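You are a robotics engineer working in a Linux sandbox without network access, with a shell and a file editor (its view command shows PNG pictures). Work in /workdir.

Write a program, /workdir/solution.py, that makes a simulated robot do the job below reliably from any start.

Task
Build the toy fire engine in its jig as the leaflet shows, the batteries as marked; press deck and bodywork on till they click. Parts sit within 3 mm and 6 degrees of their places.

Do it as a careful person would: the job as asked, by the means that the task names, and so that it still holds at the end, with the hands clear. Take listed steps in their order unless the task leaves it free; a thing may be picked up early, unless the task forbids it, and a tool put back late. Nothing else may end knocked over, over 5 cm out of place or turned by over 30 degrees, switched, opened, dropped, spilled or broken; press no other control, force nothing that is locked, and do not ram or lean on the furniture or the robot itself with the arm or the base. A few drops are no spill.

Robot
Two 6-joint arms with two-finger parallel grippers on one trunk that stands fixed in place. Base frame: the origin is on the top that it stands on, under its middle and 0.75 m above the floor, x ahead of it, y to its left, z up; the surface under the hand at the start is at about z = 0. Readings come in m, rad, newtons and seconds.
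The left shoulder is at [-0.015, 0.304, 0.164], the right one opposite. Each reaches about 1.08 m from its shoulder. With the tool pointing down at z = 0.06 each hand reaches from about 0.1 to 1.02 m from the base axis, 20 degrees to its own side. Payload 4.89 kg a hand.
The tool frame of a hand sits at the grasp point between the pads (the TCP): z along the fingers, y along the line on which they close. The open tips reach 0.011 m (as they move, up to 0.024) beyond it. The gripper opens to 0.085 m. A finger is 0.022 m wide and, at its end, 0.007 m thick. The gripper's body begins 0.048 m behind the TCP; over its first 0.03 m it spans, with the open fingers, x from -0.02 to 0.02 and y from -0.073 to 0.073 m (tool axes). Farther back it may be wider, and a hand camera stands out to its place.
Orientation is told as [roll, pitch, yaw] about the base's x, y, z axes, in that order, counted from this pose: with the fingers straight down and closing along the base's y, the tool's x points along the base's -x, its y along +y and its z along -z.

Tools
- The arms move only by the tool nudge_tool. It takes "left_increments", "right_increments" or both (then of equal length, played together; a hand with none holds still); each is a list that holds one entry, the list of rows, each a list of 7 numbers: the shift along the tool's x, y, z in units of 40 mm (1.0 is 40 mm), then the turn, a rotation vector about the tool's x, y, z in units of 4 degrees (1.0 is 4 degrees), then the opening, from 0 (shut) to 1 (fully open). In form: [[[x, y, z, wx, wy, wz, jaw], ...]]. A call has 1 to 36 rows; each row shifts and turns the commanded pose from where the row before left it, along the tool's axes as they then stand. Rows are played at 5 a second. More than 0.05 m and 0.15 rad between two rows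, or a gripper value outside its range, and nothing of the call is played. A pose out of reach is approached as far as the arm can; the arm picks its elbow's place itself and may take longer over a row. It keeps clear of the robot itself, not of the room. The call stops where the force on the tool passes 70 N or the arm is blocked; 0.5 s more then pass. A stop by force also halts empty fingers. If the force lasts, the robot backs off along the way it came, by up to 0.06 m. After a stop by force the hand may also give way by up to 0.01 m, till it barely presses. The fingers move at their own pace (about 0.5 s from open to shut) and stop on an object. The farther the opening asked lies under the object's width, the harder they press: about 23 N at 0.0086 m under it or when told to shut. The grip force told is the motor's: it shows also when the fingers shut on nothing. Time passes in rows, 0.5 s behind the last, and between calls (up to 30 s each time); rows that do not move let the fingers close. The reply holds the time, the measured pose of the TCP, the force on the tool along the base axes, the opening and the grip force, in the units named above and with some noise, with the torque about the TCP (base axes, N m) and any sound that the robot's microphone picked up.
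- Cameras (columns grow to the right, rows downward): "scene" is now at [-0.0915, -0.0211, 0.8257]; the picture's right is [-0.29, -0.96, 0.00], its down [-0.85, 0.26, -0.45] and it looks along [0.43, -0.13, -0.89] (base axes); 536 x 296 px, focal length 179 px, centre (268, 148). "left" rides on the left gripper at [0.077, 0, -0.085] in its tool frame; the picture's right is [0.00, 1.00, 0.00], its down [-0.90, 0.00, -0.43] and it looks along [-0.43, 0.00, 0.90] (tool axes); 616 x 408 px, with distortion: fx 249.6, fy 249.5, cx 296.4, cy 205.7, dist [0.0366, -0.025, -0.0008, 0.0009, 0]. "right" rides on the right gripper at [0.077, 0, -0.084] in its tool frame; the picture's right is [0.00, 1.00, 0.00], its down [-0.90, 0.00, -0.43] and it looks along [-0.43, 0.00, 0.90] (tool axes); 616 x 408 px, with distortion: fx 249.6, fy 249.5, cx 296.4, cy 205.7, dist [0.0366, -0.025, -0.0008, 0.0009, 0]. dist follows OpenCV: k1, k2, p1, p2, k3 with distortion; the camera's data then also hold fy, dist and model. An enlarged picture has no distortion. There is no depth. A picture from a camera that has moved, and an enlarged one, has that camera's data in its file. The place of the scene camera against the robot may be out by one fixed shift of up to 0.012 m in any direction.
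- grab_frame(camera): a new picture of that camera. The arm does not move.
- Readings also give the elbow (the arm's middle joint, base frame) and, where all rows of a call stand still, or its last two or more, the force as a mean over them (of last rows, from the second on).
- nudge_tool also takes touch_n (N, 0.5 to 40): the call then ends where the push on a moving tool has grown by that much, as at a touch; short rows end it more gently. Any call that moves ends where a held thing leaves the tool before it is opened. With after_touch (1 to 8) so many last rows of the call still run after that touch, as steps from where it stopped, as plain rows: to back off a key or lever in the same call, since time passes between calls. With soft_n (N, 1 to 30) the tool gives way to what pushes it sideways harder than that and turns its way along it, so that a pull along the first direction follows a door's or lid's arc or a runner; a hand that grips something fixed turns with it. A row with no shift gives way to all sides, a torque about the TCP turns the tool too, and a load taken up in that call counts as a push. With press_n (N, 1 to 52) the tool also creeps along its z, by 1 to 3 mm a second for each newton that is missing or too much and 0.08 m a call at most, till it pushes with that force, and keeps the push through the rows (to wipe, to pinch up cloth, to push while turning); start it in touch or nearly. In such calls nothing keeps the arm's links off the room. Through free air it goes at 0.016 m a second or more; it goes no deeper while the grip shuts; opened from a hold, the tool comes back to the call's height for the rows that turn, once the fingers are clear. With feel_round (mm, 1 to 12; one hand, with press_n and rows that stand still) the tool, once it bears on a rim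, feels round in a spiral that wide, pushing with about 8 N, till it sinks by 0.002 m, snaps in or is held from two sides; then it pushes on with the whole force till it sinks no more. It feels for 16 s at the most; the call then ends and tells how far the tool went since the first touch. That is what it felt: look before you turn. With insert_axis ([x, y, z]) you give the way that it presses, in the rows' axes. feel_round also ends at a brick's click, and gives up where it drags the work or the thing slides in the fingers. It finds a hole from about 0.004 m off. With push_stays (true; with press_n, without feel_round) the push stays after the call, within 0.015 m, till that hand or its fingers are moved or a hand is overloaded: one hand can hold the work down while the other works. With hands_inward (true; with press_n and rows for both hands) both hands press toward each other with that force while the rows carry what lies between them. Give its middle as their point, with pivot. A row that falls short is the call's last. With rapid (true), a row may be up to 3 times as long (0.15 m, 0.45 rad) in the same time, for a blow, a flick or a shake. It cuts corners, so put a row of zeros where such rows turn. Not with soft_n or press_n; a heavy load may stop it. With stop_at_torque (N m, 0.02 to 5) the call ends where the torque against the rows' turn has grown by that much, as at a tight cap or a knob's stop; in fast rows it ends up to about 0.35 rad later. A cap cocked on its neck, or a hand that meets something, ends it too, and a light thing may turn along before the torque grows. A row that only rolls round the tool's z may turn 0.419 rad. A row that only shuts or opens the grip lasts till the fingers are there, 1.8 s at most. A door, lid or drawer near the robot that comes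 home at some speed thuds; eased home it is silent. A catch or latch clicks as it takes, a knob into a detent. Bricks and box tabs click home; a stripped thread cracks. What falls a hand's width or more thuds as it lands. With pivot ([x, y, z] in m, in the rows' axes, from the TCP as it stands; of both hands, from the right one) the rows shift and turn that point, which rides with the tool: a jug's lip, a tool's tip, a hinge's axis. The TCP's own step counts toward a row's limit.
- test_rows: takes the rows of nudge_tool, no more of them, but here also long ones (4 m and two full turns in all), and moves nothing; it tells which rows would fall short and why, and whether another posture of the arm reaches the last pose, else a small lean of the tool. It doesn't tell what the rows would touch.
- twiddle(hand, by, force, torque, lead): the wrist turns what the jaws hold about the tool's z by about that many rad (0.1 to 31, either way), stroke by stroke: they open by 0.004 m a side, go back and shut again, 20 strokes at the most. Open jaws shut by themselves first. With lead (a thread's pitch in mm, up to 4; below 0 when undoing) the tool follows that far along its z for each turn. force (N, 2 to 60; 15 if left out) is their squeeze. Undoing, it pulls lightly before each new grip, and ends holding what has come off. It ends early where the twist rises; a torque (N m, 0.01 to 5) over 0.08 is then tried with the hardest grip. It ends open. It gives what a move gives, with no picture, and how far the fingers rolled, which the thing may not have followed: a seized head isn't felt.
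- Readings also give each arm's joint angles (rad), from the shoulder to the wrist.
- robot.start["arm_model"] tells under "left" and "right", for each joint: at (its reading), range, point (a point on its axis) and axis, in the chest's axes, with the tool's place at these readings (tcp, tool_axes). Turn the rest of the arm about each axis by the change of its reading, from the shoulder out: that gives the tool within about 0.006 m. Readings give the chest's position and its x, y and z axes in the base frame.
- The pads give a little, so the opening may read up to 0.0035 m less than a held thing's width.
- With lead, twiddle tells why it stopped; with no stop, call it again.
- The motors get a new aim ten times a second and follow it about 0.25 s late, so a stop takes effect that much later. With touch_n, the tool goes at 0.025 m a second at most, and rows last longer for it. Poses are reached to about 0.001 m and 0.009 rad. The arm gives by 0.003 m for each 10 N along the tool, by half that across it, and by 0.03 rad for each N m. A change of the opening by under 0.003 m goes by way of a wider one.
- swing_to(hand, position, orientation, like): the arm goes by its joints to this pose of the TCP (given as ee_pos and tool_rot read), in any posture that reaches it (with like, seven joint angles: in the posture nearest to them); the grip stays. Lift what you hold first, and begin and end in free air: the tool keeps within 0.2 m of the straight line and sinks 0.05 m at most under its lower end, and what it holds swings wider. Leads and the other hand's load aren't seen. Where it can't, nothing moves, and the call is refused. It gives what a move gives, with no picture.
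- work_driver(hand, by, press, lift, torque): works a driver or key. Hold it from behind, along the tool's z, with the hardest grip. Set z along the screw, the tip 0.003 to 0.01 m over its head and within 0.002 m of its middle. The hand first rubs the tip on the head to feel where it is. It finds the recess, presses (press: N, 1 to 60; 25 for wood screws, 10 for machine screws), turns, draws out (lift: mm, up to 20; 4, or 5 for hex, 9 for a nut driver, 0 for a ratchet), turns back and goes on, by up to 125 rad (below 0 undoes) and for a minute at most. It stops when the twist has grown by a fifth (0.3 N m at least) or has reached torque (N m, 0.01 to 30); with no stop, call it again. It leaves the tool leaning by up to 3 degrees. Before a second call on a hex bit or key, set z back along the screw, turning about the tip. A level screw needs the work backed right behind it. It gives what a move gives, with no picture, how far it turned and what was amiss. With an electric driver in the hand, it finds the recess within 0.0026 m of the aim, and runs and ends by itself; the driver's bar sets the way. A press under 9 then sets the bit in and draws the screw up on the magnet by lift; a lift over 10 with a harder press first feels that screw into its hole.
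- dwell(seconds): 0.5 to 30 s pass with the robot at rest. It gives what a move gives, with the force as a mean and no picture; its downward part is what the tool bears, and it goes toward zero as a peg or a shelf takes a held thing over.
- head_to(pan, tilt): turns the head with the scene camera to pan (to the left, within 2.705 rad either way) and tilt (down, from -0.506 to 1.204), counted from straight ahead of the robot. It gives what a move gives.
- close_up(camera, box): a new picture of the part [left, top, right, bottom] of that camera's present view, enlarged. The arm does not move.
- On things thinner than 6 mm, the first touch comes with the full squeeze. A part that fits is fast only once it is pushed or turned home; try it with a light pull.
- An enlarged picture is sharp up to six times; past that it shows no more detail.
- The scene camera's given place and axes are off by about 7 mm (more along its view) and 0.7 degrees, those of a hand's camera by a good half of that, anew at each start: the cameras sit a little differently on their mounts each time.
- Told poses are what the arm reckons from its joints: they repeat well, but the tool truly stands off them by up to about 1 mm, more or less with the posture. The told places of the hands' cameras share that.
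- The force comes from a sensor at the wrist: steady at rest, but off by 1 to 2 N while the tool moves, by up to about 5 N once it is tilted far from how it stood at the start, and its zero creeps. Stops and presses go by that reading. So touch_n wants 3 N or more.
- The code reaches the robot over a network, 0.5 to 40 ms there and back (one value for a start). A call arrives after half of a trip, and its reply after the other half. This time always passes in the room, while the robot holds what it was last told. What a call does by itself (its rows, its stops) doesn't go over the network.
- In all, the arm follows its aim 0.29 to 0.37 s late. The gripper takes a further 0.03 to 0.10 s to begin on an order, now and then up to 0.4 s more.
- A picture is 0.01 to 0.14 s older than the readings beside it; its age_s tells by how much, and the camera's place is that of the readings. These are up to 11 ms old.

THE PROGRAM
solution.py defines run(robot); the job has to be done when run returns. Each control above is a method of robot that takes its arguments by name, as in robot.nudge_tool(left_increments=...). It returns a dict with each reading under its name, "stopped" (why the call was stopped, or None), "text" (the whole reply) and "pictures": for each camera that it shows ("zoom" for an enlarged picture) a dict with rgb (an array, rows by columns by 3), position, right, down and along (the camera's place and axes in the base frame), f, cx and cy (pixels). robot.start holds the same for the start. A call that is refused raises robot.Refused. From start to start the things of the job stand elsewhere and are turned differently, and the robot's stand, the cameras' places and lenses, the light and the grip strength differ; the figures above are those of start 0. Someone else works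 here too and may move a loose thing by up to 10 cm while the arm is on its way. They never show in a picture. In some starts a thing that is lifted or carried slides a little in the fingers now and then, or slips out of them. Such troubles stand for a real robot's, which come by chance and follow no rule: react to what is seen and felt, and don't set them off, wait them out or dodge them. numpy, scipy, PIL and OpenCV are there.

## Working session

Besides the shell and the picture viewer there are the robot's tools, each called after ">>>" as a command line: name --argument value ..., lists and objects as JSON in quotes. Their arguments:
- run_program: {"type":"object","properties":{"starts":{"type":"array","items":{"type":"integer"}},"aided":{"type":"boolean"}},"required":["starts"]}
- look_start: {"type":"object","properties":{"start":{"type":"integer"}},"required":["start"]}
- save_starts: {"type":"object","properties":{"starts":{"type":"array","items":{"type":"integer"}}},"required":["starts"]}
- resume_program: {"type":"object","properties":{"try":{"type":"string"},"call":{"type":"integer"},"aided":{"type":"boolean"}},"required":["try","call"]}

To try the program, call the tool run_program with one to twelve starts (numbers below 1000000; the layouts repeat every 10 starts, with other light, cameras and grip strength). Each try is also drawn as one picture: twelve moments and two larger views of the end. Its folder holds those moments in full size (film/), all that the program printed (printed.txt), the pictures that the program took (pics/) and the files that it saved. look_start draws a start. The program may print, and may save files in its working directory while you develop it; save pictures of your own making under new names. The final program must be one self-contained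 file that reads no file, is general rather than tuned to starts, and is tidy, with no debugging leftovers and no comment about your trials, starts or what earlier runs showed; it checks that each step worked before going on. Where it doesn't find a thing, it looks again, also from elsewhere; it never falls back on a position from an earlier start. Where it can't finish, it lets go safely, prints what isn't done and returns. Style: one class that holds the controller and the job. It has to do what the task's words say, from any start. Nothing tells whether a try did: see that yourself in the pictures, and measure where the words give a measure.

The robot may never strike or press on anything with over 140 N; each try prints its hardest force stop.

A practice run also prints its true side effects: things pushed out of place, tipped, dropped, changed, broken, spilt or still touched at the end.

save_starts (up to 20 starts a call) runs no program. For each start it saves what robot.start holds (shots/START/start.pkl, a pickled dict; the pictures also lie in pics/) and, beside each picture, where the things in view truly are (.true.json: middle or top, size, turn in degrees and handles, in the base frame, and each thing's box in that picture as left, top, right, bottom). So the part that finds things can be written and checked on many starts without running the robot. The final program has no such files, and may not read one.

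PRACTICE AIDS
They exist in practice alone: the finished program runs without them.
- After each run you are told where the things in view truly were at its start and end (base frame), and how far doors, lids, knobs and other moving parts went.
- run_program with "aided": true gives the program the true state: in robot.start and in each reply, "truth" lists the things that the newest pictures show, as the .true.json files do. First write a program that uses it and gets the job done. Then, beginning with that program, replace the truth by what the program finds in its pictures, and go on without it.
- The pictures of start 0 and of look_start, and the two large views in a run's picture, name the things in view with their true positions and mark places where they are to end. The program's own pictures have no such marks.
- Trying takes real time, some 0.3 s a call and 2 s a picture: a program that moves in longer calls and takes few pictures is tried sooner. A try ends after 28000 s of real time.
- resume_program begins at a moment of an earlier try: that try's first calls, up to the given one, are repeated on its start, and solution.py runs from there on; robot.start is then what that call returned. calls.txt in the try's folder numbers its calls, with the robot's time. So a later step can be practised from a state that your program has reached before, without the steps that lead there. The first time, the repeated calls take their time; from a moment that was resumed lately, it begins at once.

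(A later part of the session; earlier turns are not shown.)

```bash
cd /workdir && ls src dev && wc -l src/*.py dev/*.py && cat src/a_geom.py src/b_parts.py
```

```text
dev:
__pycache__
_all.py
b1.pkl
b1.py
ba.py
cal5.pkl
e1.py
env.py
harness.py
j1.py
lay.py
lefts.png
mfit.py
mk.py
o1.txt
o2.txt
photo.py
pk.py
r1.pkl
r1.py
r2.py
r3.py
reach.py
rights.png
s1.py
s2.py
s3.py
s4.py
s5.py
scenes.png
sheet.py
show.py
t1.py
t2.py
t3.py
t4.py
t5.py
t6.py
top.py
v.png
vis0.py
w.py
world0.pkl
world1.pkl
world2.pkl
world3.pkl
world4.pkl
world5.pkl
world6.pkl
world7.pkl
world8.pkl
world9.pkl
xl.py

src:
a_geom.py
b_parts.py
c_vision.py
d_find.py
e_arm.py
f_job.py
g_do.py
   155 src/a_geom.py
   133 src/b_parts.py
   191 src/c_vision.py
   158 src/d_find.py
   223 src/e_arm.py
   342 src/f_job.py
   227 src/g_do.py
  1429 dev/_all.py
    33 dev/b1.py
    48 dev/ba.py
    11 dev/e1.py
    12 dev/env.py
   122 dev/harness.py
    12 dev/j1.py
    13 dev/lay.py
    56 dev/mfit.py
     9 dev/mk.py
    10 dev/photo.py
     8 dev/pk.py
    20 dev/r1.py
    23 dev/r2.py
     9 dev/r3.py
    14 dev/reach.py
    25 dev/s1.py
     9 dev/s2.py
    33 dev/s3.py
     3 dev/s4.py
    23 dev/s5.py
    11 dev/sheet.py
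     9 dev/show.py
     6 dev/t1.py
    41 dev/t2.py
    10 dev/t3.py
    73 dev/t4.py
     4 dev/t5.py
     6 dev/t6.py
    14 dev/top.py
   106 dev/vis0.py
    34 dev/w.py
    79 dev/xl.py
  3744 total
import itertools
from copy import copy
from functools import lru_cache
from types import SimpleNamespace as Record

import cv2
import numpy as np
from numpy.linalg import inv, norm
from scipy.ndimage import map_coordinates
from scipy.optimize import least_squares
from scipy.spatial import ConvexHull
from scipy.spatial.transform import Rotation

MM = 1e-3
PI = np.pi
QUARTER = np.array([[0, 1], [-1, 0]])


# ---------------------------------------------------------------- poses (4 x 4 matrices)

def pose(xyz=(0, 0, 0), turn=(0, 0, 0)):
    m = np.eye(4)
    m[:3, :3] = cv2.Rodrigues(np.array(turn, float))[0]
    m[:3, 3] = xyz
    return m


def twist(six):
    return pose(six[:3], six[3:])


def flat(x=0., y=0., z=0., yaw=0.):
    return pose((x, y, z), (0, 0, yaw))


def moved(m, points):
    return np.asarray(points) @ m[:3, :3].T + m[:3, 3]


def turn_of(m):
    return cv2.Rodrigues(np.ascontiguousarray(m[:3, :3]))[0].ravel()


def yaw_of(m):
    """Heading of a part or of the tool, told by its y axis."""
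    return np.arctan2(-m[0, 1], m[1, 1])


def wrap(angle):
    return (angle + PI) % (2 * PI) - PI


def shifted(m, xyz):
    return pose(xyz) @ m


def between(a, b, share):
    return shifted(a @ pose(turn=turn_of(inv(a) @ b) * share), (b - a)[:3, 3] * share)


# ---------------------------------------------------------------- shapes from convex solids (mm)

def block(x0, x1, y0, y1, z0, z1, bevel=0., drop=None):
    """A box; its top edges are bevelled inward by bevel (one figure, or one for each side)."""
    b = np.broadcast_to(bevel, 4)
    drop = b.max() if drop is None else drop
    points = list(itertools.product((x0, x1), (y0, y1), (z0, z1 - drop)))
    if drop:
        points += itertools.product((x0 + b[0], x1 - b[1]), (y0 + b[2], y1 - b[3]), (z1,))
    return np.array(points, float)


def rounded(x0, x1, y0, y1, z0, z1, c):
    """A box with all its edges chamfered by c."""
    corners = np.array(list(itertools.product((x0, x1), (y0, y1), (z0, z1))), float)
    inward = np.sign(corners.mean(0) - corners) * c
    return np.concatenate([corners + inward * (1 - axis) for axis in np.eye(3)])


def lathe(a, b, profile, axis='z', sides=24):
    """A turned solid round an axis through (a, b), from its (radius, height) profile."""
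    t = np.arange(sides) * 2 * PI / sides
    points = np.concatenate([np.stack([a + r * np.cos(t), b + r * np.sin(t), np.full(sides, float(h))], 1)
                             for r, h in profile])
    return points[:, {'z': [0, 1, 2], 'y': [0, 2, 1], 'x': [2, 0, 1]}[axis]]


def peg(x, y, z0, z1, radius, tip=1.):
    return lathe(x, y, [(radius, z0), (radius, z1 - 1.5 * tip), (radius - tip, z1)], sides=18)


def mirrored(solid, x=False, y=False):
    return [solid * (sx, sy, 1) for sx in (1, -1)[:1 + x] for sy in (1, -1)[:1 + y]]


def along_edges(edges, spacing):
    return np.concatenate([np.linspace(a, b, int(norm(b - a) / spacing) + 2)[:-1] for a, b in edges])


def convex(corners, colour):
    """A convex solid (in m) with its face planes, its edges and the normals of the faces beside each edge."""
    corners = corners * MM
    hull = ConvexHull(corners)
    eq = hull.equations
    pairs = [(i, j, k) for i, beside in enumerate(hull.neighbors) for j, k in enumerate(beside)
             if k > i and eq[i, :3] @ eq[k, :3] < .9999]
    return Record(corners=corners, colour=colour,
                  planes=eq[np.unique(np.round(eq, 5) + 0., axis=0, return_index=True)[1]],
                  edges=np.array([corners[np.delete(hull.simplices[i], j)] for i, j, _ in pairs]),
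                  flanks=np.array([eq[[i, k], :3] for i, _, k in pairs]))


def shape(*groups):
    """A rigid thing from (colour, [corners of a convex solid in mm, ...]) groups."""
    solids = [convex(corners, colour) for colour, group in groups for corners in group]
    corners = np.concatenate([solid.corners for solid in solids])
    edges = np.concatenate([solid.edges for solid in solids])
    outline = np.concatenate([corners, along_edges(edges, 5 * MM)])
    return Record(solids=solids, corners=corners, low=corners.min(0), high=corners.max(0), edges=edges,
                  boxes=np.array([(solid.corners.min(0), solid.corners.max(0)) for solid in solids]),
                  flanks=np.concatenate([solid.flanks for solid in solids]),
                  outline=outline[np.unique(np.round(outline / (4 * MM)), axis=0, return_index=True)[1]])


def middle_of(body, place):
    return moved(place, (body.low + body.high) / 2)


def joined(scene):
    """One shape from several (shape, pose)."""
    return shape(*[(solid.colour, [moved(place, solid.corners) / MM]) for body, place in scene
                   for solid in body.solids])


def within(points, low, high):
    return points[np.flatnonzero(cv2.inRange(points[None], low, high))]


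def gap(points, scene, limit):
    """The least distance from the points to a scene of (shape, pose); limit where all are farther."""
    for body, place in scene:
        middle = middle_of(body, place)
        half = np.abs(place[:3, :3]) @ (body.high - body.low) / 2 + limit
        near = within(points, middle - half, middle + half)
        if not len(near):
            continue
        near = (near - place[:3, 3]) @ place[:3, :3]
        boxes = body.boxes + [[-limit], [limit]]
        for index in np.flatnonzero(((boxes[:, 0] < near.max(0)) & (boxes[:, 1] > near.min(0))).all(1)):
            planes, close = body.solids[index].planes, within(near, *boxes[index])
            limit = np.maximum((planes[:, :3] @ close.T + planes[:, 3:]).max(0),
                               norm(close - np.clip(close, *body.boxes[index]), axis=1)).min(initial=limit)
            if not limit:
                return 0.
    return limit


# ---------------------------------------------------------------- the kit (mm; x is the front, z = 0 the underside)

MAT, CREAM, STEEL, WHITE = (105, 150, 122), (240, 232, 175), (150, 150, 150), (222, 222, 216)
GREY, DARK, CLOTH, BLACK, HOSE = (150, 152, 158), (85, 83, 84), (60, 56, 56), (38, 38, 38), (190, 185, 165)
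RED, ORANGE, YELLOW, GREEN, BLUE = (195, 38, 38), (225, 115, 45), (230, 195, 45), (28, 125, 82), (35, 70, 200)

AXLES_X, BAY_X, BAY_Y, MARK_X, FLOOR = (-114, -42, 100), -77.5, 14, 15, 4


def chassis_solids():
    solids = [block(-123, 130, -25.1, 25.1, 0, FLOOR), block(-130, -123, -6, 25.1, 0, FLOOR),
              block(-130, -123, -25.1, -18, 0, FLOOR), peg(-122, 14, FLOOR, 29.7, 3), peg(119, 0, FLOOR, 29.7, 3),
              block(-31.7, -28.7, -10, 10, FLOOR, 10, (.3, 1, .3, .3), 1.5),
              block(86.7, 89.7, -10, 10, FLOOR, 10, (1, .3, .3, .3), 1.5)]
    one_side = [block(-130, 130, 25.1, 28, 0, 8.8),
                *[block(x0, x1, y, y + 3, FLOOR, 10, (.3, .3, 1, .3), 1.5)
                  for x0, x1, y in ((-28, -5, 13.7), (32, 48, 13.7), (53, 86, 10.7))],
                block(BAY_X - 25, BAY_X + 25, BAY_Y + 7.6, BAY_Y + 10.5, FLOOR, 8.8, (.3, .3, 1, .3), 1.5),
                block(BAY_X - 25, BAY_X + 25, BAY_Y - 10.6, BAY_Y - 7.7, FLOOR, 8.8, (.3, .3, .3, 1), 1.5),
                block(BAY_X + 25.7, BAY_X + 28.7, BAY_Y - 8, BAY_Y + 8, FLOOR, 15.9, (1, .3, .3, .3), 1.5),
                block(BAY_X - 28.7, BAY_X - 25.7, BAY_Y - 8, BAY_Y + 8, FLOOR, 15.9, (.3, 1, .3, .3), 1.5)]
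    for x in AXLES_X:
        one_side += [block(x - 7, x + 7, 19, 24.4, FLOOR, 10.4),
                     block(x - 7, x - 2.3, 19, 24.4, FLOOR, 21.2, (.5, 2.2, 1.3, 1.3), 2.2),
                     block(x + 2.3, x + 7, 19, 24.4, FLOOR, 21.2, (2.2, .5, 1.3, 1.3), 2.2)]
    return solids + [half for solid in one_side for half in mirrored(solid, y=True)]


def spot(x, y, z, radius):
    """The mouth of a hole in a level face."""
    return lathe(x, y, [(radius, z), (radius, z + .1)])


SHAPES = dict(
    jig=shape(
        (CREAM, [block(-158, 158, -52, 52, 0, 7.3), block(-130.7, 130.7, -24.2, 24.2, 7, 22, 1),
                 block(-130.7, -123.7, -17.2, -6.9, 21, 29, (0, 1.5, 1.5, 1.5), 3),
                 *mirrored(block(130.9, 139, -20, 20, 7, 29, (3, 1, 1.5, 1.5), 3), x=True),
                 *mirrored(block(-18, -6, 28.7, 36.8, 7, 29.3, (1.5, 1.5, 3, 0), 3), y=True),
                 *mirrored(block(62, 74, 28.7, 36.8, 7, 29.3, (1.5, 1.5, 3, 0), 3), y=True)]),
        (STEEL, mirrored(lathe(148.3, 41, [(5.7, 7), (5.7, 8.5)]), True, True))),
    chassis=shape(
        (DARK, chassis_solids()),
        (WHITE, [bar for x in (BAY_X - MARK_X, BAY_X + MARK_X)
                 for bar in mirrored(block(x - 4.7, x + 4.7, BAY_Y - 1.1, BAY_Y + 1.1, FLOOR, FLOOR + .1), y=True)])),
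    axle=shape(
        (BLACK, mirrored(lathe(0, 21.7, [(19.7, 29), (21.7, 31), (21.7, 41), (19.7, 43)], 'y', 32), y=True)),
        (WHITE, [lathe(0, 21.7, [(5.6, -10.2), (5.6, 10.2)], 'y')]),
        (STEEL, [lathe(0, 21.7, [(1.5, -29), (1.5, 29)], 'y', 18),
                 *mirrored(lathe(0, 21.7, [(13.4, 43), (13.4, 43.3)], 'y'), y=True)])),
    battery=shape(
        (GREEN, [lathe(0, 7, [(7, -24.7), (7, 9.9)], 'x')]),
        (WHITE, [lathe(0, 7, [(7, 9.9), (7, 23.7)], 'x')]),
        (STEEL, [lathe(0, 7, [(5.6, -24.9), (5.6, -24.7)], 'x'), lathe(0, 7, [(2.7, 23.7), (2.7, 25)], 'x')])),
    gearbox=shape((BLACK, [block(-57, 21, -12.8, 12.8, 0, 21.4, 1), block(21, 57, -9.8, 9.8, 0, 21.4, 1)])),
    deck=shape(
        (GREY, [block(-130, 130, -28, 28, 0, 21), block(71.6, 127.2, -25.1, 25.1, 21, 27.3, 1.5),
                peg(-52, 0, 21, 28.5, 3), peg(48.4, 0, 21, 28.5, 3),
                *mirrored(peg(-110.5, 14.5, 21, 35, 2.5), y=True), *mirrored(peg(88.8, 11, 27.3, 32.7, 2.5), y=True)]),
        (WHITE, [block(130, 136, -28, 28, 2, 12, 1)]),
        (BLACK, [spot(-122, 14, 21, 3.2)])),
    reel=shape(
        (ORANGE, [lathe(0, 0, [(13, 0), (13, 2.5)], sides=32), lathe(0, 0, [(13, 17.5), (13, 20)], sides=32)]),
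        (HOSE, [lathe(0, 0, [(12.7, 2.5), (12.7, 17.5)], sides=32)]),
        (BLACK, [spot(0, 0, 20, 3.3)])),
    seat=shape((CLOTH, [rounded(-11, 11, -20, 20, 0, 9.4, 1), rounded(-11, 11, -20, 20, 9.4, 15, 2),
                        rounded(-11, -4, -20, 20, 13, 33, 2)])),
    tank=shape(
        (RED, [block(-71, 71, -28, 28, 0, 44, 1), peg(-59, 0, 44, 51, 2.5), peg(-41, 0, 44, 51, 2.5)]),
        (WHITE, [block(54, 60, -13, 13, 44, 58)])),
    cab=shape((RED, [block(-31, 31, -28, 28, 0, 52, 1.5), *mirrored(peg(13, 13, 52, 58.5, 2.5), y=True)])),
    turntable=shape((YELLOW, [lathe(0, 0, [(19, 0), (19, 13.2), (18.2, 14)], sides=32), peg(-6, 0, 14, 21, 2.5),
                              peg(9, 0, 14, 21, 2.5), block(-18, -14.5, -8, 8, 14, 24, .8)])),
    lightbar=shape(
        (BLUE, [rounded(-7, 7, -22, 22, 0, 8.2, 1), rounded(-7, 7, -22, 22, 8.2, 15, 2.5)]),
        (WHITE, [block(-7.2, 7.2, -4, 4, 8.2, 15.3)])),
    ladder=shape(
        (WHITE, [block(-82, -51, -13, 13, 0, 12), *mirrored(block(-51, 82, 9.9, 13, 0, 12), y=True),
                 *[block(x - 1.5, x + 1.5, -9.9, 9.9, 0, 3.5) for x in range(-40, 78, 13)]]),
        (DARK, [spot(-74, 0, 12, 3), spot(-59, 0, 12, 3)])))


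# ---------------------------------------------------------------- the leaflet

def step(name, on, x, y, z, entry, click=False):
    """A part's place on the one that carries it; entry is how far above that place it first meets a guide."""
    return Record(name=name, kind=name.split()[-1], on=on, seat=flat(x * MM, y * MM, z * MM), entry=entry * MM,
                  click=click)


STEPS = [step('chassis', 'jig', 0, 0, 22, 7.3),
         *[step(name + ' axle', 'chassis', x, 0, -9.8, 10.8) for name, x in zip(('rear', 'middle', 'front'), AXLES_X)],
         step('left battery', 'chassis', BAY_X, BAY_Y, FLOOR, 11.9),
         step('right battery', 'chassis', BAY_X, -BAY_Y, FLOOR, 11.9),
         step('gearbox', 'chassis', 29, 0, FLOOR, 6),
         step('deck', 'chassis', 0, 0, 9, 21, click=True),
         step('left reel', 'deck', -110.5, 14.5, 21, 14), step('right reel', 'deck', -110.5, -14.5, 21, 14),
         step('seat', 'deck', 88.8, 0, 27.3, 5.4),
         step('tank', 'deck', -7, 0, 21, 7.5, click=True), step('cab', 'deck', 99, 0, 21, 39.3, click=True),
         step('turntable', 'tank', -50, 0, 44, 7, click=True), step('lightbar', 'cab', 13, 0, 52, 6.5, click=True),
         step('ladder', 'turntable', 68, 0, 14, 7, click=True)]


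# (turn that leaves a part as it is, cost of gripping it so)
ALIKE = dict(
    axle=[(flat(yaw=flip) @ flat(z=.0217) @ pose(turn=(0, spin, 0)) @ flat(z=-.0217), 6 * spin ** 2 + abs(spin))
          for flip in (0, PI) for spin in np.radians([0, 15, -15, 30, -30])],
    reel=[(flat(yaw=k * PI / 6), 0) for k in range(12)], lightbar=[(flat(), 0), (flat(yaw=PI), 0)])

# The ways up in which a part may come to lie: upright, on its back, on its sides and on its ends.
WAYS_UP = [pose(turn=PI / 2 * np.array(quarters))
           for quarters in ((0, 0, 0), (2, 0, 0), (1, 0, 0), (-1, 0, 0), (0, 1, 0), (0, -1, 0))]


def tidied(kind, place):
    """The pose with a rolling part's top turned up, and with a part that lies flat on the mat set exactly so."""
    body = SHAPES[kind]
    middle = pose(middle_of(body, flat()))
    if kind in ('axle', 'battery'):
        axis = np.eye(3)[int(kind == 'axle')]
        up = place[2, :3]
        place = place @ middle @ pose(turn=axis * np.arctan2(np.cross((0, 0, 1), up) @ axis, up[2])) @ inv(middle)
    up = max(WAYS_UP, key=lambda way: way[2, :3] @ place[2, :3])[2, :3]
    level = place @ middle @ pose(turn=np.cross(up, place[2, :3])) @ inv(middle)
    level = shifted(level, (0, 0, -moved(level, body.corners)[:, 2].min()))
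    return level if misplaced(body, place, level) < 2.5 * MM else place


def misplaced(body, a, b):
    """How far the corners of a thing at one pose lie from those at another, at the most."""
    return norm(moved(a, body.corners) - moved(b, body.corners), axis=1).max()
```

```bash
cd /workdir && cat src/c_vision.py src/d_find.py
```

```text
# ---------------------------------------------------------------- fitting shapes to pictures

def tone(rgb):
    """Brightness and two hues on a log scale, so that steps do not depend on exposure or colour cast."""
    mix = np.array([[.33, 1.4, 0], [.34, -1.4, -.7], [.33, 0, .7]], np.float32)
    return np.log(np.asarray(rgb, np.float32) + 16) @ mix


def as_view(picture, mount=np.eye(4), hidden_by=()):
    """A picture without distortion and its camera's pose; mount corrects the pose that the robot tells."""
    rgb, f = np.asarray(picture['rgb']), picture['f']
    centre = np.array([picture['cx'], picture['cy']]) - .5
    if picture.get('dist') is not None:
        lens, pinhole = (np.array([[f, 0, centre[0]], [0, fy, centre[1]], [0, 0, 1]])
                         for fy in (picture.get('fy', f), f))
        maps = cv2.initUndistortRectifyMap(lens, np.array(picture['dist']), None, pinhole, rgb.shape[1::-1],
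                                           cv2.CV_32FC1)
        rgb = cv2.remap(rgb, *maps, cv2.INTER_LINEAR, borderMode=cv2.BORDER_REPLICATE)
    u, _, v = np.linalg.svd(np.array([picture['right'], picture['down'], picture['along']]).T)
    told = pose(picture['position'])
    told[:3, :3] = u @ v
    return Record(rgb=rgb, tone=cv2.GaussianBlur(tone(rgb), (0, 0), .7), f=f, centre=centre, told=told,
                  size=np.array(rgb.shape[1::-1]), camera=told @ mount, hidden_by=list(hidden_by))


def coarser(view, place, pixel):
    """The view shrunk till a pixel spans so many mm at place; never enlarged."""
    scale = norm(place[:3, 3] - view.camera[:3, 3]) / view.f / (pixel * MM)
    if scale > .9:
        return view
    small = cv2.resize(view.rgb, None, fx=scale, fy=scale, interpolation=cv2.INTER_AREA)
    return Record(**dict(vars(view), rgb=small, tone=cv2.GaussianBlur(tone(small), (0, 0), .6), f=view.f * scale,
                         centre=(view.centre + .5) * scale - .5, size=np.array(small.shape[1::-1])))


def project(view, points):
    seen = moved(inv(view.camera), points)
    return view.f * seen[..., :2] / np.maximum(seen[..., 2:], 1e-3) + view.centre


def in_frame(view, pixels, border=3):
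    return ((pixels >= border) & (pixels <= view.size - 1 - border)).all(-1)


def cast(view, scene, pixels):
    """Depth and expected colour at these pixels, in a scene of (shape, pose) on the mat."""
    rays = np.column_stack([(pixels - view.centre) / view.f, np.ones(len(pixels))])
    depth = np.full(len(rays), np.inf)
    colour = np.tile(np.array(MAT, float), (len(rays), 1))
    for body, place in scene:
        local = inv(place) @ view.camera
        way = rays @ local[:3, :3].T
        for solid in body.solids:
            seen = (solid.corners - local[:3, 3]) @ local[:3, :3]
            seen = seen[:, :2] / np.maximum(seen[:, 2:], 1e-3)
            near = np.flatnonzero(((rays[:, :2] >= seen.min(0)) & (rays[:, :2] <= seen.max(0))).all(1))
            if not len(near):
                continue
            normals = solid.planes[:, :3]
            slope = way[near] @ normals.T + 1e-12
            t = -(normals @ local[:3, 3] + solid.planes[:, 3]) / slope
            entry = np.where(slope < 0, t, -1)
            face, entry = entry.argmax(1), entry.max(1)
            hit = (entry > 0) & (entry < np.where(slope > 0, t, np.inf).min(1)) & (entry < depth[near])
            depth[near[hit]] = entry[hit]
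            shade = .55 + .45 * np.clip(normals[face[hit]] @ place[2, :3], -.3, 1)
            colour[near[hit]] = np.outer(shade, solid.colour)
    return depth, colour


def visible_edges(view, body, place, others=(), spacing=4.):
    """Points on the edges that the camera should see, each with its direction and its expected colour step."""
    a, b = body.edges.transpose(1, 0, 2)
    facing = np.einsum('ekj,ej->ek', body.flanks, moved(inv(place), view.camera[:3, 3]) - a) > 0
    sharp = body.flanks.prod(1).sum(1) < .92
    a, b = body.edges[(facing[:, 0] != facing[:, 1]) | (sharp & facing.all(1))].transpose(1, 0, 2)
    span = project(view, moved(place, b)) - project(view, moved(place, a))
    length = norm(span, axis=1) + 1e-9
    count = np.clip(np.round(length / spacing), 1, 300).astype(int)
    of = np.repeat(np.arange(len(a)), count)
    along = (np.arange(len(of)) - (np.cumsum(count) - count)[of] + .5) / count[of]
    points = a[of] + (b - a)[of] * along[:, None]
    pixels = project(view, moved(place, points))
    depth = moved(inv(view.camera) @ place, points)[:, 2]
    inside = (depth > .03) & in_frame(view, pixels)
    of, points, pixels, depth = of[inside], points[inside], pixels[inside], depth[inside]
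    across = (span / length[:, None])[of] @ QUARTER
    nearest, colour = cast(view, [(body, place), *others],
                           np.concatenate([pixels + k * across for k in (-.8, 0, .8)]))
    nearest = np.minimum(nearest.reshape(3, -1)[1], cast(view, view.hidden_by, pixels)[0])
    colour = tone(colour).reshape(3, -1, 3)
    step = colour[2] - colour[0]
    contrast = norm(step, axis=1)
    weight = np.minimum(1, length / count / spacing)[of] * np.minimum(1, contrast / .5)
    keep = (nearest > depth - .3 * MM) & (contrast > .15)
    return Record(points=points[keep], across=across[keep], weight=weight[keep],
                  step=step[keep] / contrast[keep, None])


def edge_profiles(view, edges, place, reach):
    """How strongly the picture steps as expected, at each whole pixel from -reach to reach across the edges."""
    line = (project(view, moved(place, edges.points))[:, None]
            + np.arange(-reach - 1, reach + 2)[:, None] * edges.across[:, None])
    total = sum(cv2.remap(view.tone, (line + k * edges.across[:, None] @ QUARTER).astype(np.float32), None,
                          cv2.INTER_LINEAR, borderMode=cv2.BORDER_REPLICATE) for k in (-1.5, 0, 1.5))
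    return np.einsum('nkc,nc->nk', total[:, 2:] - total[:, :-2], edges.step) / 3


def edge_offsets(view, edges, place, reach):
    """For each edge point, how far off (pixels) the matching step lies and how clear it is (0 to 1)."""
    g = edge_profiles(view, edges, place, reach + 1)
    offsets = np.arange(-reach, reach + 1)
    left, mid, right = g[:, :-2], g[:, 1:-1], g[:, 2:]
    clear = np.where((mid >= left) & (mid > right) & (mid > .04), mid / (np.abs(mid) + .15), 0)
    at = np.arange(len(g)), (clear * np.exp(-(offsets / reach) ** 2)).argmax(1)
    fraction = .5 * (left - right)[at] / np.minimum((left - 2 * mid + right)[at], -1e-6)
    return offsets[at[1]] + np.clip(fraction, -1, 1), clear[at]


def edge_slopes(view, edges, place, frame):
    """Pixels that each edge point moves across its edge, for a shift along or a turn about the frame's axes."""
    seen, frame = moved(inv(view.camera) @ place, edges.points), inv(view.camera) @ frame
    g = np.column_stack([edges.across, -(edges.across * seen[:, :2]).sum(1) / seen[:, 2]]) * view.f / seen[:, 2:]
    return np.hstack([g @ frame[:3, :3], np.cross(seen - frame[:3, 3], g) @ frame[:3, :3]])


def search(view, body, place, spans, others=(), pivot=np.eye(4)):
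    """The best pose on a grid round place; spans are its half sizes along and about the pivot's axes."""
    view = coarser(view, place, 1.)
    edges = visible_edges(view, body, place, others)
    if len(edges.weight) < 8:
        return place
    slopes = edge_slopes(view, edges, place, place @ pivot)
    travel = np.abs(slopes).max(0) * spans
    steps = np.array(list(itertools.product(*[span * np.linspace(-1, 1, 2 * min(int(pixels / 1.5), 10) + 1)
                                              if pixels >= 1.5 else [0.] for span, pixels in zip(spans, travel)])))
    reach = int(travel.sum()) + 2
    g = np.maximum(edge_profiles(view, edges, place, reach), 0)
    g = cv2.blur(g / (g + .15), (3, 1)) * edges.weight[:, None]
    score = sum(row[np.round(steps @ slope).astype(int) + reach] for row, slope in zip(g, slopes))
    return place @ pivot @ twist(steps[np.argmax(score)]) @ inv(pivot)


def robust_step(slopes, offsets, weight, reach, spread, so_far):
    """Least squares that ignores stray edges and keeps within the spread of where the fit began."""
    step, stiff = np.zeros(len(spread)), np.diag(1 / (np.array(spread, float) + 1e-7) ** 2)
    for _ in range(5):
        w = weight / (1 + ((offsets - slopes @ step) / (.6 * reach)) ** 2) ** 2
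        step = np.linalg.solve(slopes.T @ (slopes * w[:, None]) + 4 * stiff,
                               slopes.T @ (w * offsets) - 4 * stiff @ so_far)
    return step


def fit(views, body, place, spread, others=(), pivot=np.eye(4), pixels=(1., .5, .25)):
    """The pose refined from coarse to fine, and the share of its edges that the pictures bear out."""
    so_far, shares = np.zeros(6), []
    for pixel in pixels:
        levels = [coarser(view, place, pixel) for view in views]
        levels = [(level, visible_edges(level, body, place, others)) for level in levels]
        levels = [(level, edges) for level, edges in levels if len(edges.weight) >= 8]
        if not levels:
            return place, 0.
        for reach in (3, 2, 2):
            found = [(*edge_offsets(level, edges, place, reach), edge_slopes(level, edges, place, place @ pivot),
                      edges.weight) for level, edges in levels]
            offsets, clear, slopes, weight = map(np.concatenate, zip(*found))
            step = robust_step(slopes, offsets, weight * clear, reach, spread, so_far)
            so_far += step
            place = place @ pivot @ twist(step) @ inv(pivot)
        shares.append(np.average(clear * np.exp(-(offsets - slopes @ step) ** 2 / 2), weights=weight))
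    return place, float(np.mean(shares))


def share_in_sight(view, body, place):
    points = moved(place, body.outline)
    pixels = project(view, points)
    clear = cast(view, view.hidden_by, pixels)[0] > moved(inv(view.camera), points)[:, 2]
    return np.mean(in_frame(view, pixels) & clear)


def solve_mount(seen, jig, doubt):
    """The camera's error on its mount and the jig's pose, from (told camera pose, jig as that camera saw it)."""
    def misfit(x):
        errors = [inv(jig @ flat(*x[6:8], 0, x[8])) @ told @ twist(x[:6]) @ local for told, local in seen]
        return np.concatenate([*[np.append(e[:3, 3] / (.5 * MM), turn_of(e) / (.015, .002, .001)) for e in errors],
                               x[:3] / .005, x[3:6] / .004, x[6:] / doubt])

    x = least_squares(misfit, np.zeros(9), x_scale=.01).x
    return twist(x[:6]), jig @ flat(*x[6:8], 0, x[8])


# ---------------------------------------------------------------- finding things on the mat

# Tones against the mat's own: lit, in shade and in glare.
PALETTE = dict(
    mat=[(.15, 0, 0), (-.4, .01, 0), (-.8, .03, .01)],
    dark=[(-1.6, .22, .06), (-1.3, .34, .08), (-.8, .34, .08), (-.35, .34, .09)],
    pale=[(.2, .3, .09), (.65, .33, .07)],
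    cream=[(.55, .37, -.06), (.1, .38, -.1)],
    brown=[(-.25, .7, -.15), (-.8, .7, -.12)],
    red=[(-.4, 1.9, .04), (.15, 1.1, .05), (-1, 1.5, .05)],
    orange=[(.1, 1.15, -.4), (-.35, 1.05, -.35), (.35, .85, -.2), (.5, .68, -.1)],
    yellow=[(.2, .55, -.52), (-.3, .5, -.5), (.5, .45, -.3)],
    green=[(-.45, -.9, -.1), (-.2, -.45, -.05), (-.9, -.5, -.05)],
    blue=[(-.4, -.45, .6), (0, -.15, .45), (-.9, -.1, .5), (.2, .05, .3)])

# For each kind, large ones first: the hues that it shows, the colour of its shape that shows them, and into how
# many headings a full turn is split when telling its front from its back.
LOOKS = dict(jig=('cream pale', CREAM, 2), tank=('red', RED, 2), deck=('pale', GREY, 2),
             chassis=('dark pale', DARK, 2), ladder=('pale', WHITE, 2), cab=('red', RED, 8),
             gearbox=('dark', BLACK, 2), axle=('dark', BLACK, 1), battery=('green', GREEN, 2),
             turntable=('yellow', YELLOW, 12), reel=('orange', ORANGE, 1), lightbar=('blue', BLUE, 3),
             seat=('dark', CLOTH, 10))

CELL, BENCH_CORNER, BENCH_CELLS = 3 * MM, np.array([-.12, -1.35]), (290, 900)
BENCH = BENCH_CORNER + CELL * np.moveaxis(np.indices(BENCH_CELLS), 0, -1)


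def silhouette(view, scene, colours=None):
    """1 where a scene of (shape, pose) shows in the picture, or shows these colours, and a little round it."""
    mask = np.zeros(view.size[::-1], np.uint8)
    solids = [(moved(place, np.concatenate([solid.corners, solid.edges.mean(1)])), solid.colour)
              for body, place in scene for solid in body.solids]
    for points, colour in sorted(solids, key=lambda solid: solid[0][:, 2].max()):
        points = points[moved(inv(view.camera), points)[:, 2] > .02]
        if len(points) > 2:
            cv2.fillConvexPoly(mask, cv2.convexHull(np.round(project(view, points)).astype(np.int32)),
                               int(colours is None or colour in colours))
    return cv2.dilate(mask, np.ones((5, 5)))


def hue_shares(view):
    """For each hue of the palette, a picture of how far each pixel has it; all zero where no mat is in sight."""
    t = view.tone
    greenish = t[(t[..., 1] < -.2) & (t[..., 1] > -.6) & (t[..., 2] < 0)]
    if len(greenish) < .03 * t[..., 0].size:
        return {hue: np.zeros_like(t[..., 0]) for hue in PALETTE}
    t = t - np.median(greenish, 0)
    miss = {hue: np.min([(((t - shade) * (.35, 1, 1.6)).astype(np.float32) ** 2).sum(-1) for shade in shades], 0)
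            for hue, shades in PALETTE.items()}
    least = np.min(list(miss.values()), 0)
    near = {hue: np.exp((least - value) / .015) for hue, value in miss.items()}
    seen = (1 - silhouette(view, view.hidden_by)) / sum(near.values())
    return {hue: share * seen for hue, share in near.items()}


def from_above(view, picture, height=0.):
    """A picture laid onto the bench's grid, true to scale for what lies at this height."""
    cells = np.array([(0, CELL, BENCH_CORNER[0]), (CELL, 0, BENCH_CORNER[1]), (0, 0, height), (0, 0, 1)])
    lens = np.array([(view.f, 0, view.centre[0]), (0, view.f, view.centre[1]), (0, 0, 1)])
    return cv2.warpPerspective(picture.astype(np.float32), lens @ inv(view.camera)[:3] @ cells, BENCH_CELLS[::-1],
                               flags=cv2.INTER_LINEAR | cv2.WARP_INVERSE_MAP)


def footprint(scene):
    """The cells of the bench that a scene of (shape, pose) covers."""
    mask = np.zeros(BENCH_CELLS, np.uint8)
    for body, place in scene:
        for solid in body.solids:
            cells = (moved(place, solid.corners)[:, :2] - BENCH_CORNER)[:, ::-1] / CELL
            cv2.fillConvexPoly(mask, cv2.convexHull(np.round(cells).astype(np.int32)), 1)
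    return mask > 0


def stencil(kind, place):
    """The kind's coloured outline from above, and a rim round it, on the bench's grid."""
    corners = [moved(place, solid.corners)[:, 1::-1] for solid in SHAPES[kind].solids
               if solid.colour == LOOKS[kind][1]]
    half = int(np.abs(np.concatenate(corners)).max() / CELL) + 6
    fine = np.zeros((4 * (2 * half + 1),) * 2, np.uint8)
    for points in corners:
        cv2.fillConvexPoly(fine, cv2.convexHull(np.round(4 * (points / CELL + half) + 1.5).astype(np.int32)), 1)
    rim = cv2.dilate(fine, cv2.getStructuringElement(cv2.MORPH_ELLIPSE, (25, 25))) - fine
    masks = [cv2.resize(m.astype(np.float32), (2 * half + 1,) * 2, interpolation=cv2.INTER_AREA) for m in (fine, rim)]
    return [mask / mask.sum() for mask in masks]


def candidates(view, kind, known, zone, most=4):
    """(score, pose) within the zone where the hues suggest such a thing as it was laid out, the known ones aside."""
    body, hues, lie = SHAPES[kind], LOOKS[kind][0].split(), flat(z=REST * (kind == 'battery'))
    height = min(.7 * moved(lie, body.corners)[:, 2].max(), 7 * MM if kind == 'jig' else 1)
    new = 1 - silhouette(view, known)
    own = from_above(view, new * sum(view.shares[hue] for hue in hues), height)
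    foreign = from_above(view, new * sum(share for hue, share in view.shares.items()
                                         if hue not in ('mat', 'cream', *hues)), height)
    left, top, width, depth = cv2.boundingRect(((own > .5) & zone).astype(np.uint8))
    if not width:
        return []
    crop = np.s_[max(top - 9, 0):top + depth + 9, max(left - 9, 0):left + width + 9]
    length = (body.high - body.low).max()
    count = int(np.clip(length / (7 * MM), 8, 36))
    yaws = np.arange(count * (2 if kind == 'battery' else 1)) * PI / count
    scores = []
    for yaw in yaws:
        inside, rim = stencil(kind, flat(yaw=yaw) @ lie)
        scores.append(cv2.filter2D(own[crop], -1, inside, borderType=cv2.BORDER_CONSTANT)
                      - cv2.filter2D(.8 * own[crop] + .4 * foreign[crop], -1, rim, borderType=cv2.BORDER_CONSTANT))
    best, heading, points, found = np.max(scores, 0) * zone[crop], yaws[np.argmax(scores, 0)], BENCH[crop], []
    while len(found) < most and best.max() > .2:
        at = np.unravel_index(best.argmax(), best.shape)
        found.append((float(best[at]), flat(*points[at], 0, heading[at]) @ lie))
        best[norm(points - points[at], axis=-1) < .45 * length] = 0
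    return found


def recognise(view, kind, place, others=(), shift=12 * MM, all_ways=True):
    """The pose near place at which a thing at rest fits the picture best, and how well (0 to 1)."""
    body, ways = SHAPES[kind], LOOKS[kind][2]
    turn = 0 if kind == 'reel' else min(PI / ways if ways > 2 else 1, .012 / (body.high - body.low).max() + .03)
    sway = .05 if kind == 'axle' else 0
    best = place, 0.
    for way in range(ways if all_ways else 1):
        start = flat(*place[:3, 3], 2 * PI * way / ways) @ shifted(place, -place[:3, 3])
        upright = inv(start) @ flat(*start[:3, 3], yaw_of(start))
        start = search(view, body, start, (shift, shift, 0, 0, 0, turn), others, upright)
        spread = (5 * MM, 5 * MM, (2 if sway else .4) * MM, sway, 0, turn)
        best = max(best, fit([view], body, start, spread, others, upright), key=lambda found: found[1])
    return best


def fixtures(views, known, zone):
    """What stands on the bench besides the known things, as one shape; and the cells of bare mat."""
    bare, vacant, brown, cream, filled = (np.zeros(BENCH_CELLS, bool) for _ in range(5))
    for view in views:
        mine = silhouette(view, known)
        bare |= from_above(view, view.shares['mat'] * (1 - mine)) > .6
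        vacant |= from_above(view, np.maximum(view.shares['mat'], mine)) > .5
        brown |= from_above(view, view.shares['brown']) > .5
        cream |= from_above(view, view.shares['cream']) > .5
        filled |= from_above(view, sum(view.shares.values()) * (1 - mine)) > .5
    solids, x, y = [], BENCH[:, 0, 0] / MM, BENCH[0, :, 1] / MM
    behind = np.zeros(BENCH_CELLS, bool)
    for column in range(0, BENCH_CELLS[1], 6):
        strip = np.s_[column:column + 6]
        blocked = np.convolve(vacant[:, strip].mean(1) < .7, np.ones(15))[14:] > 14
        row = np.argmax((blocked & (x > 500)) | (x > 690))
        behind[row - 2:, strip] = True
        lean = 0 if brown[row:row + 8, strip].mean() > .3 else 60
        solids.append(block(x[row], 800, y[column], y[column] + 18, 0, 270 if lean else 160, (lean, 0, 0, 0),
                            269 if lean else 0))
    things = cv2.morphologyEx((filled & ~vacant & ~behind & zone).astype(np.uint8), cv2.MORPH_OPEN, np.ones((4, 4)))
    count, labels = cv2.connectedComponents(things)
    for label in range(1, count):
        outline = cv2.convexHull(np.float32(BENCH[labels == label] / MM))[:, 0]
        top = 7.8 if cream[labels == label].mean() > .4 else 45
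        solids.append(np.array([(*corner, z) for corner in outline for z in (0, top)], float))
    return shape((GREY, solids)), bare
```

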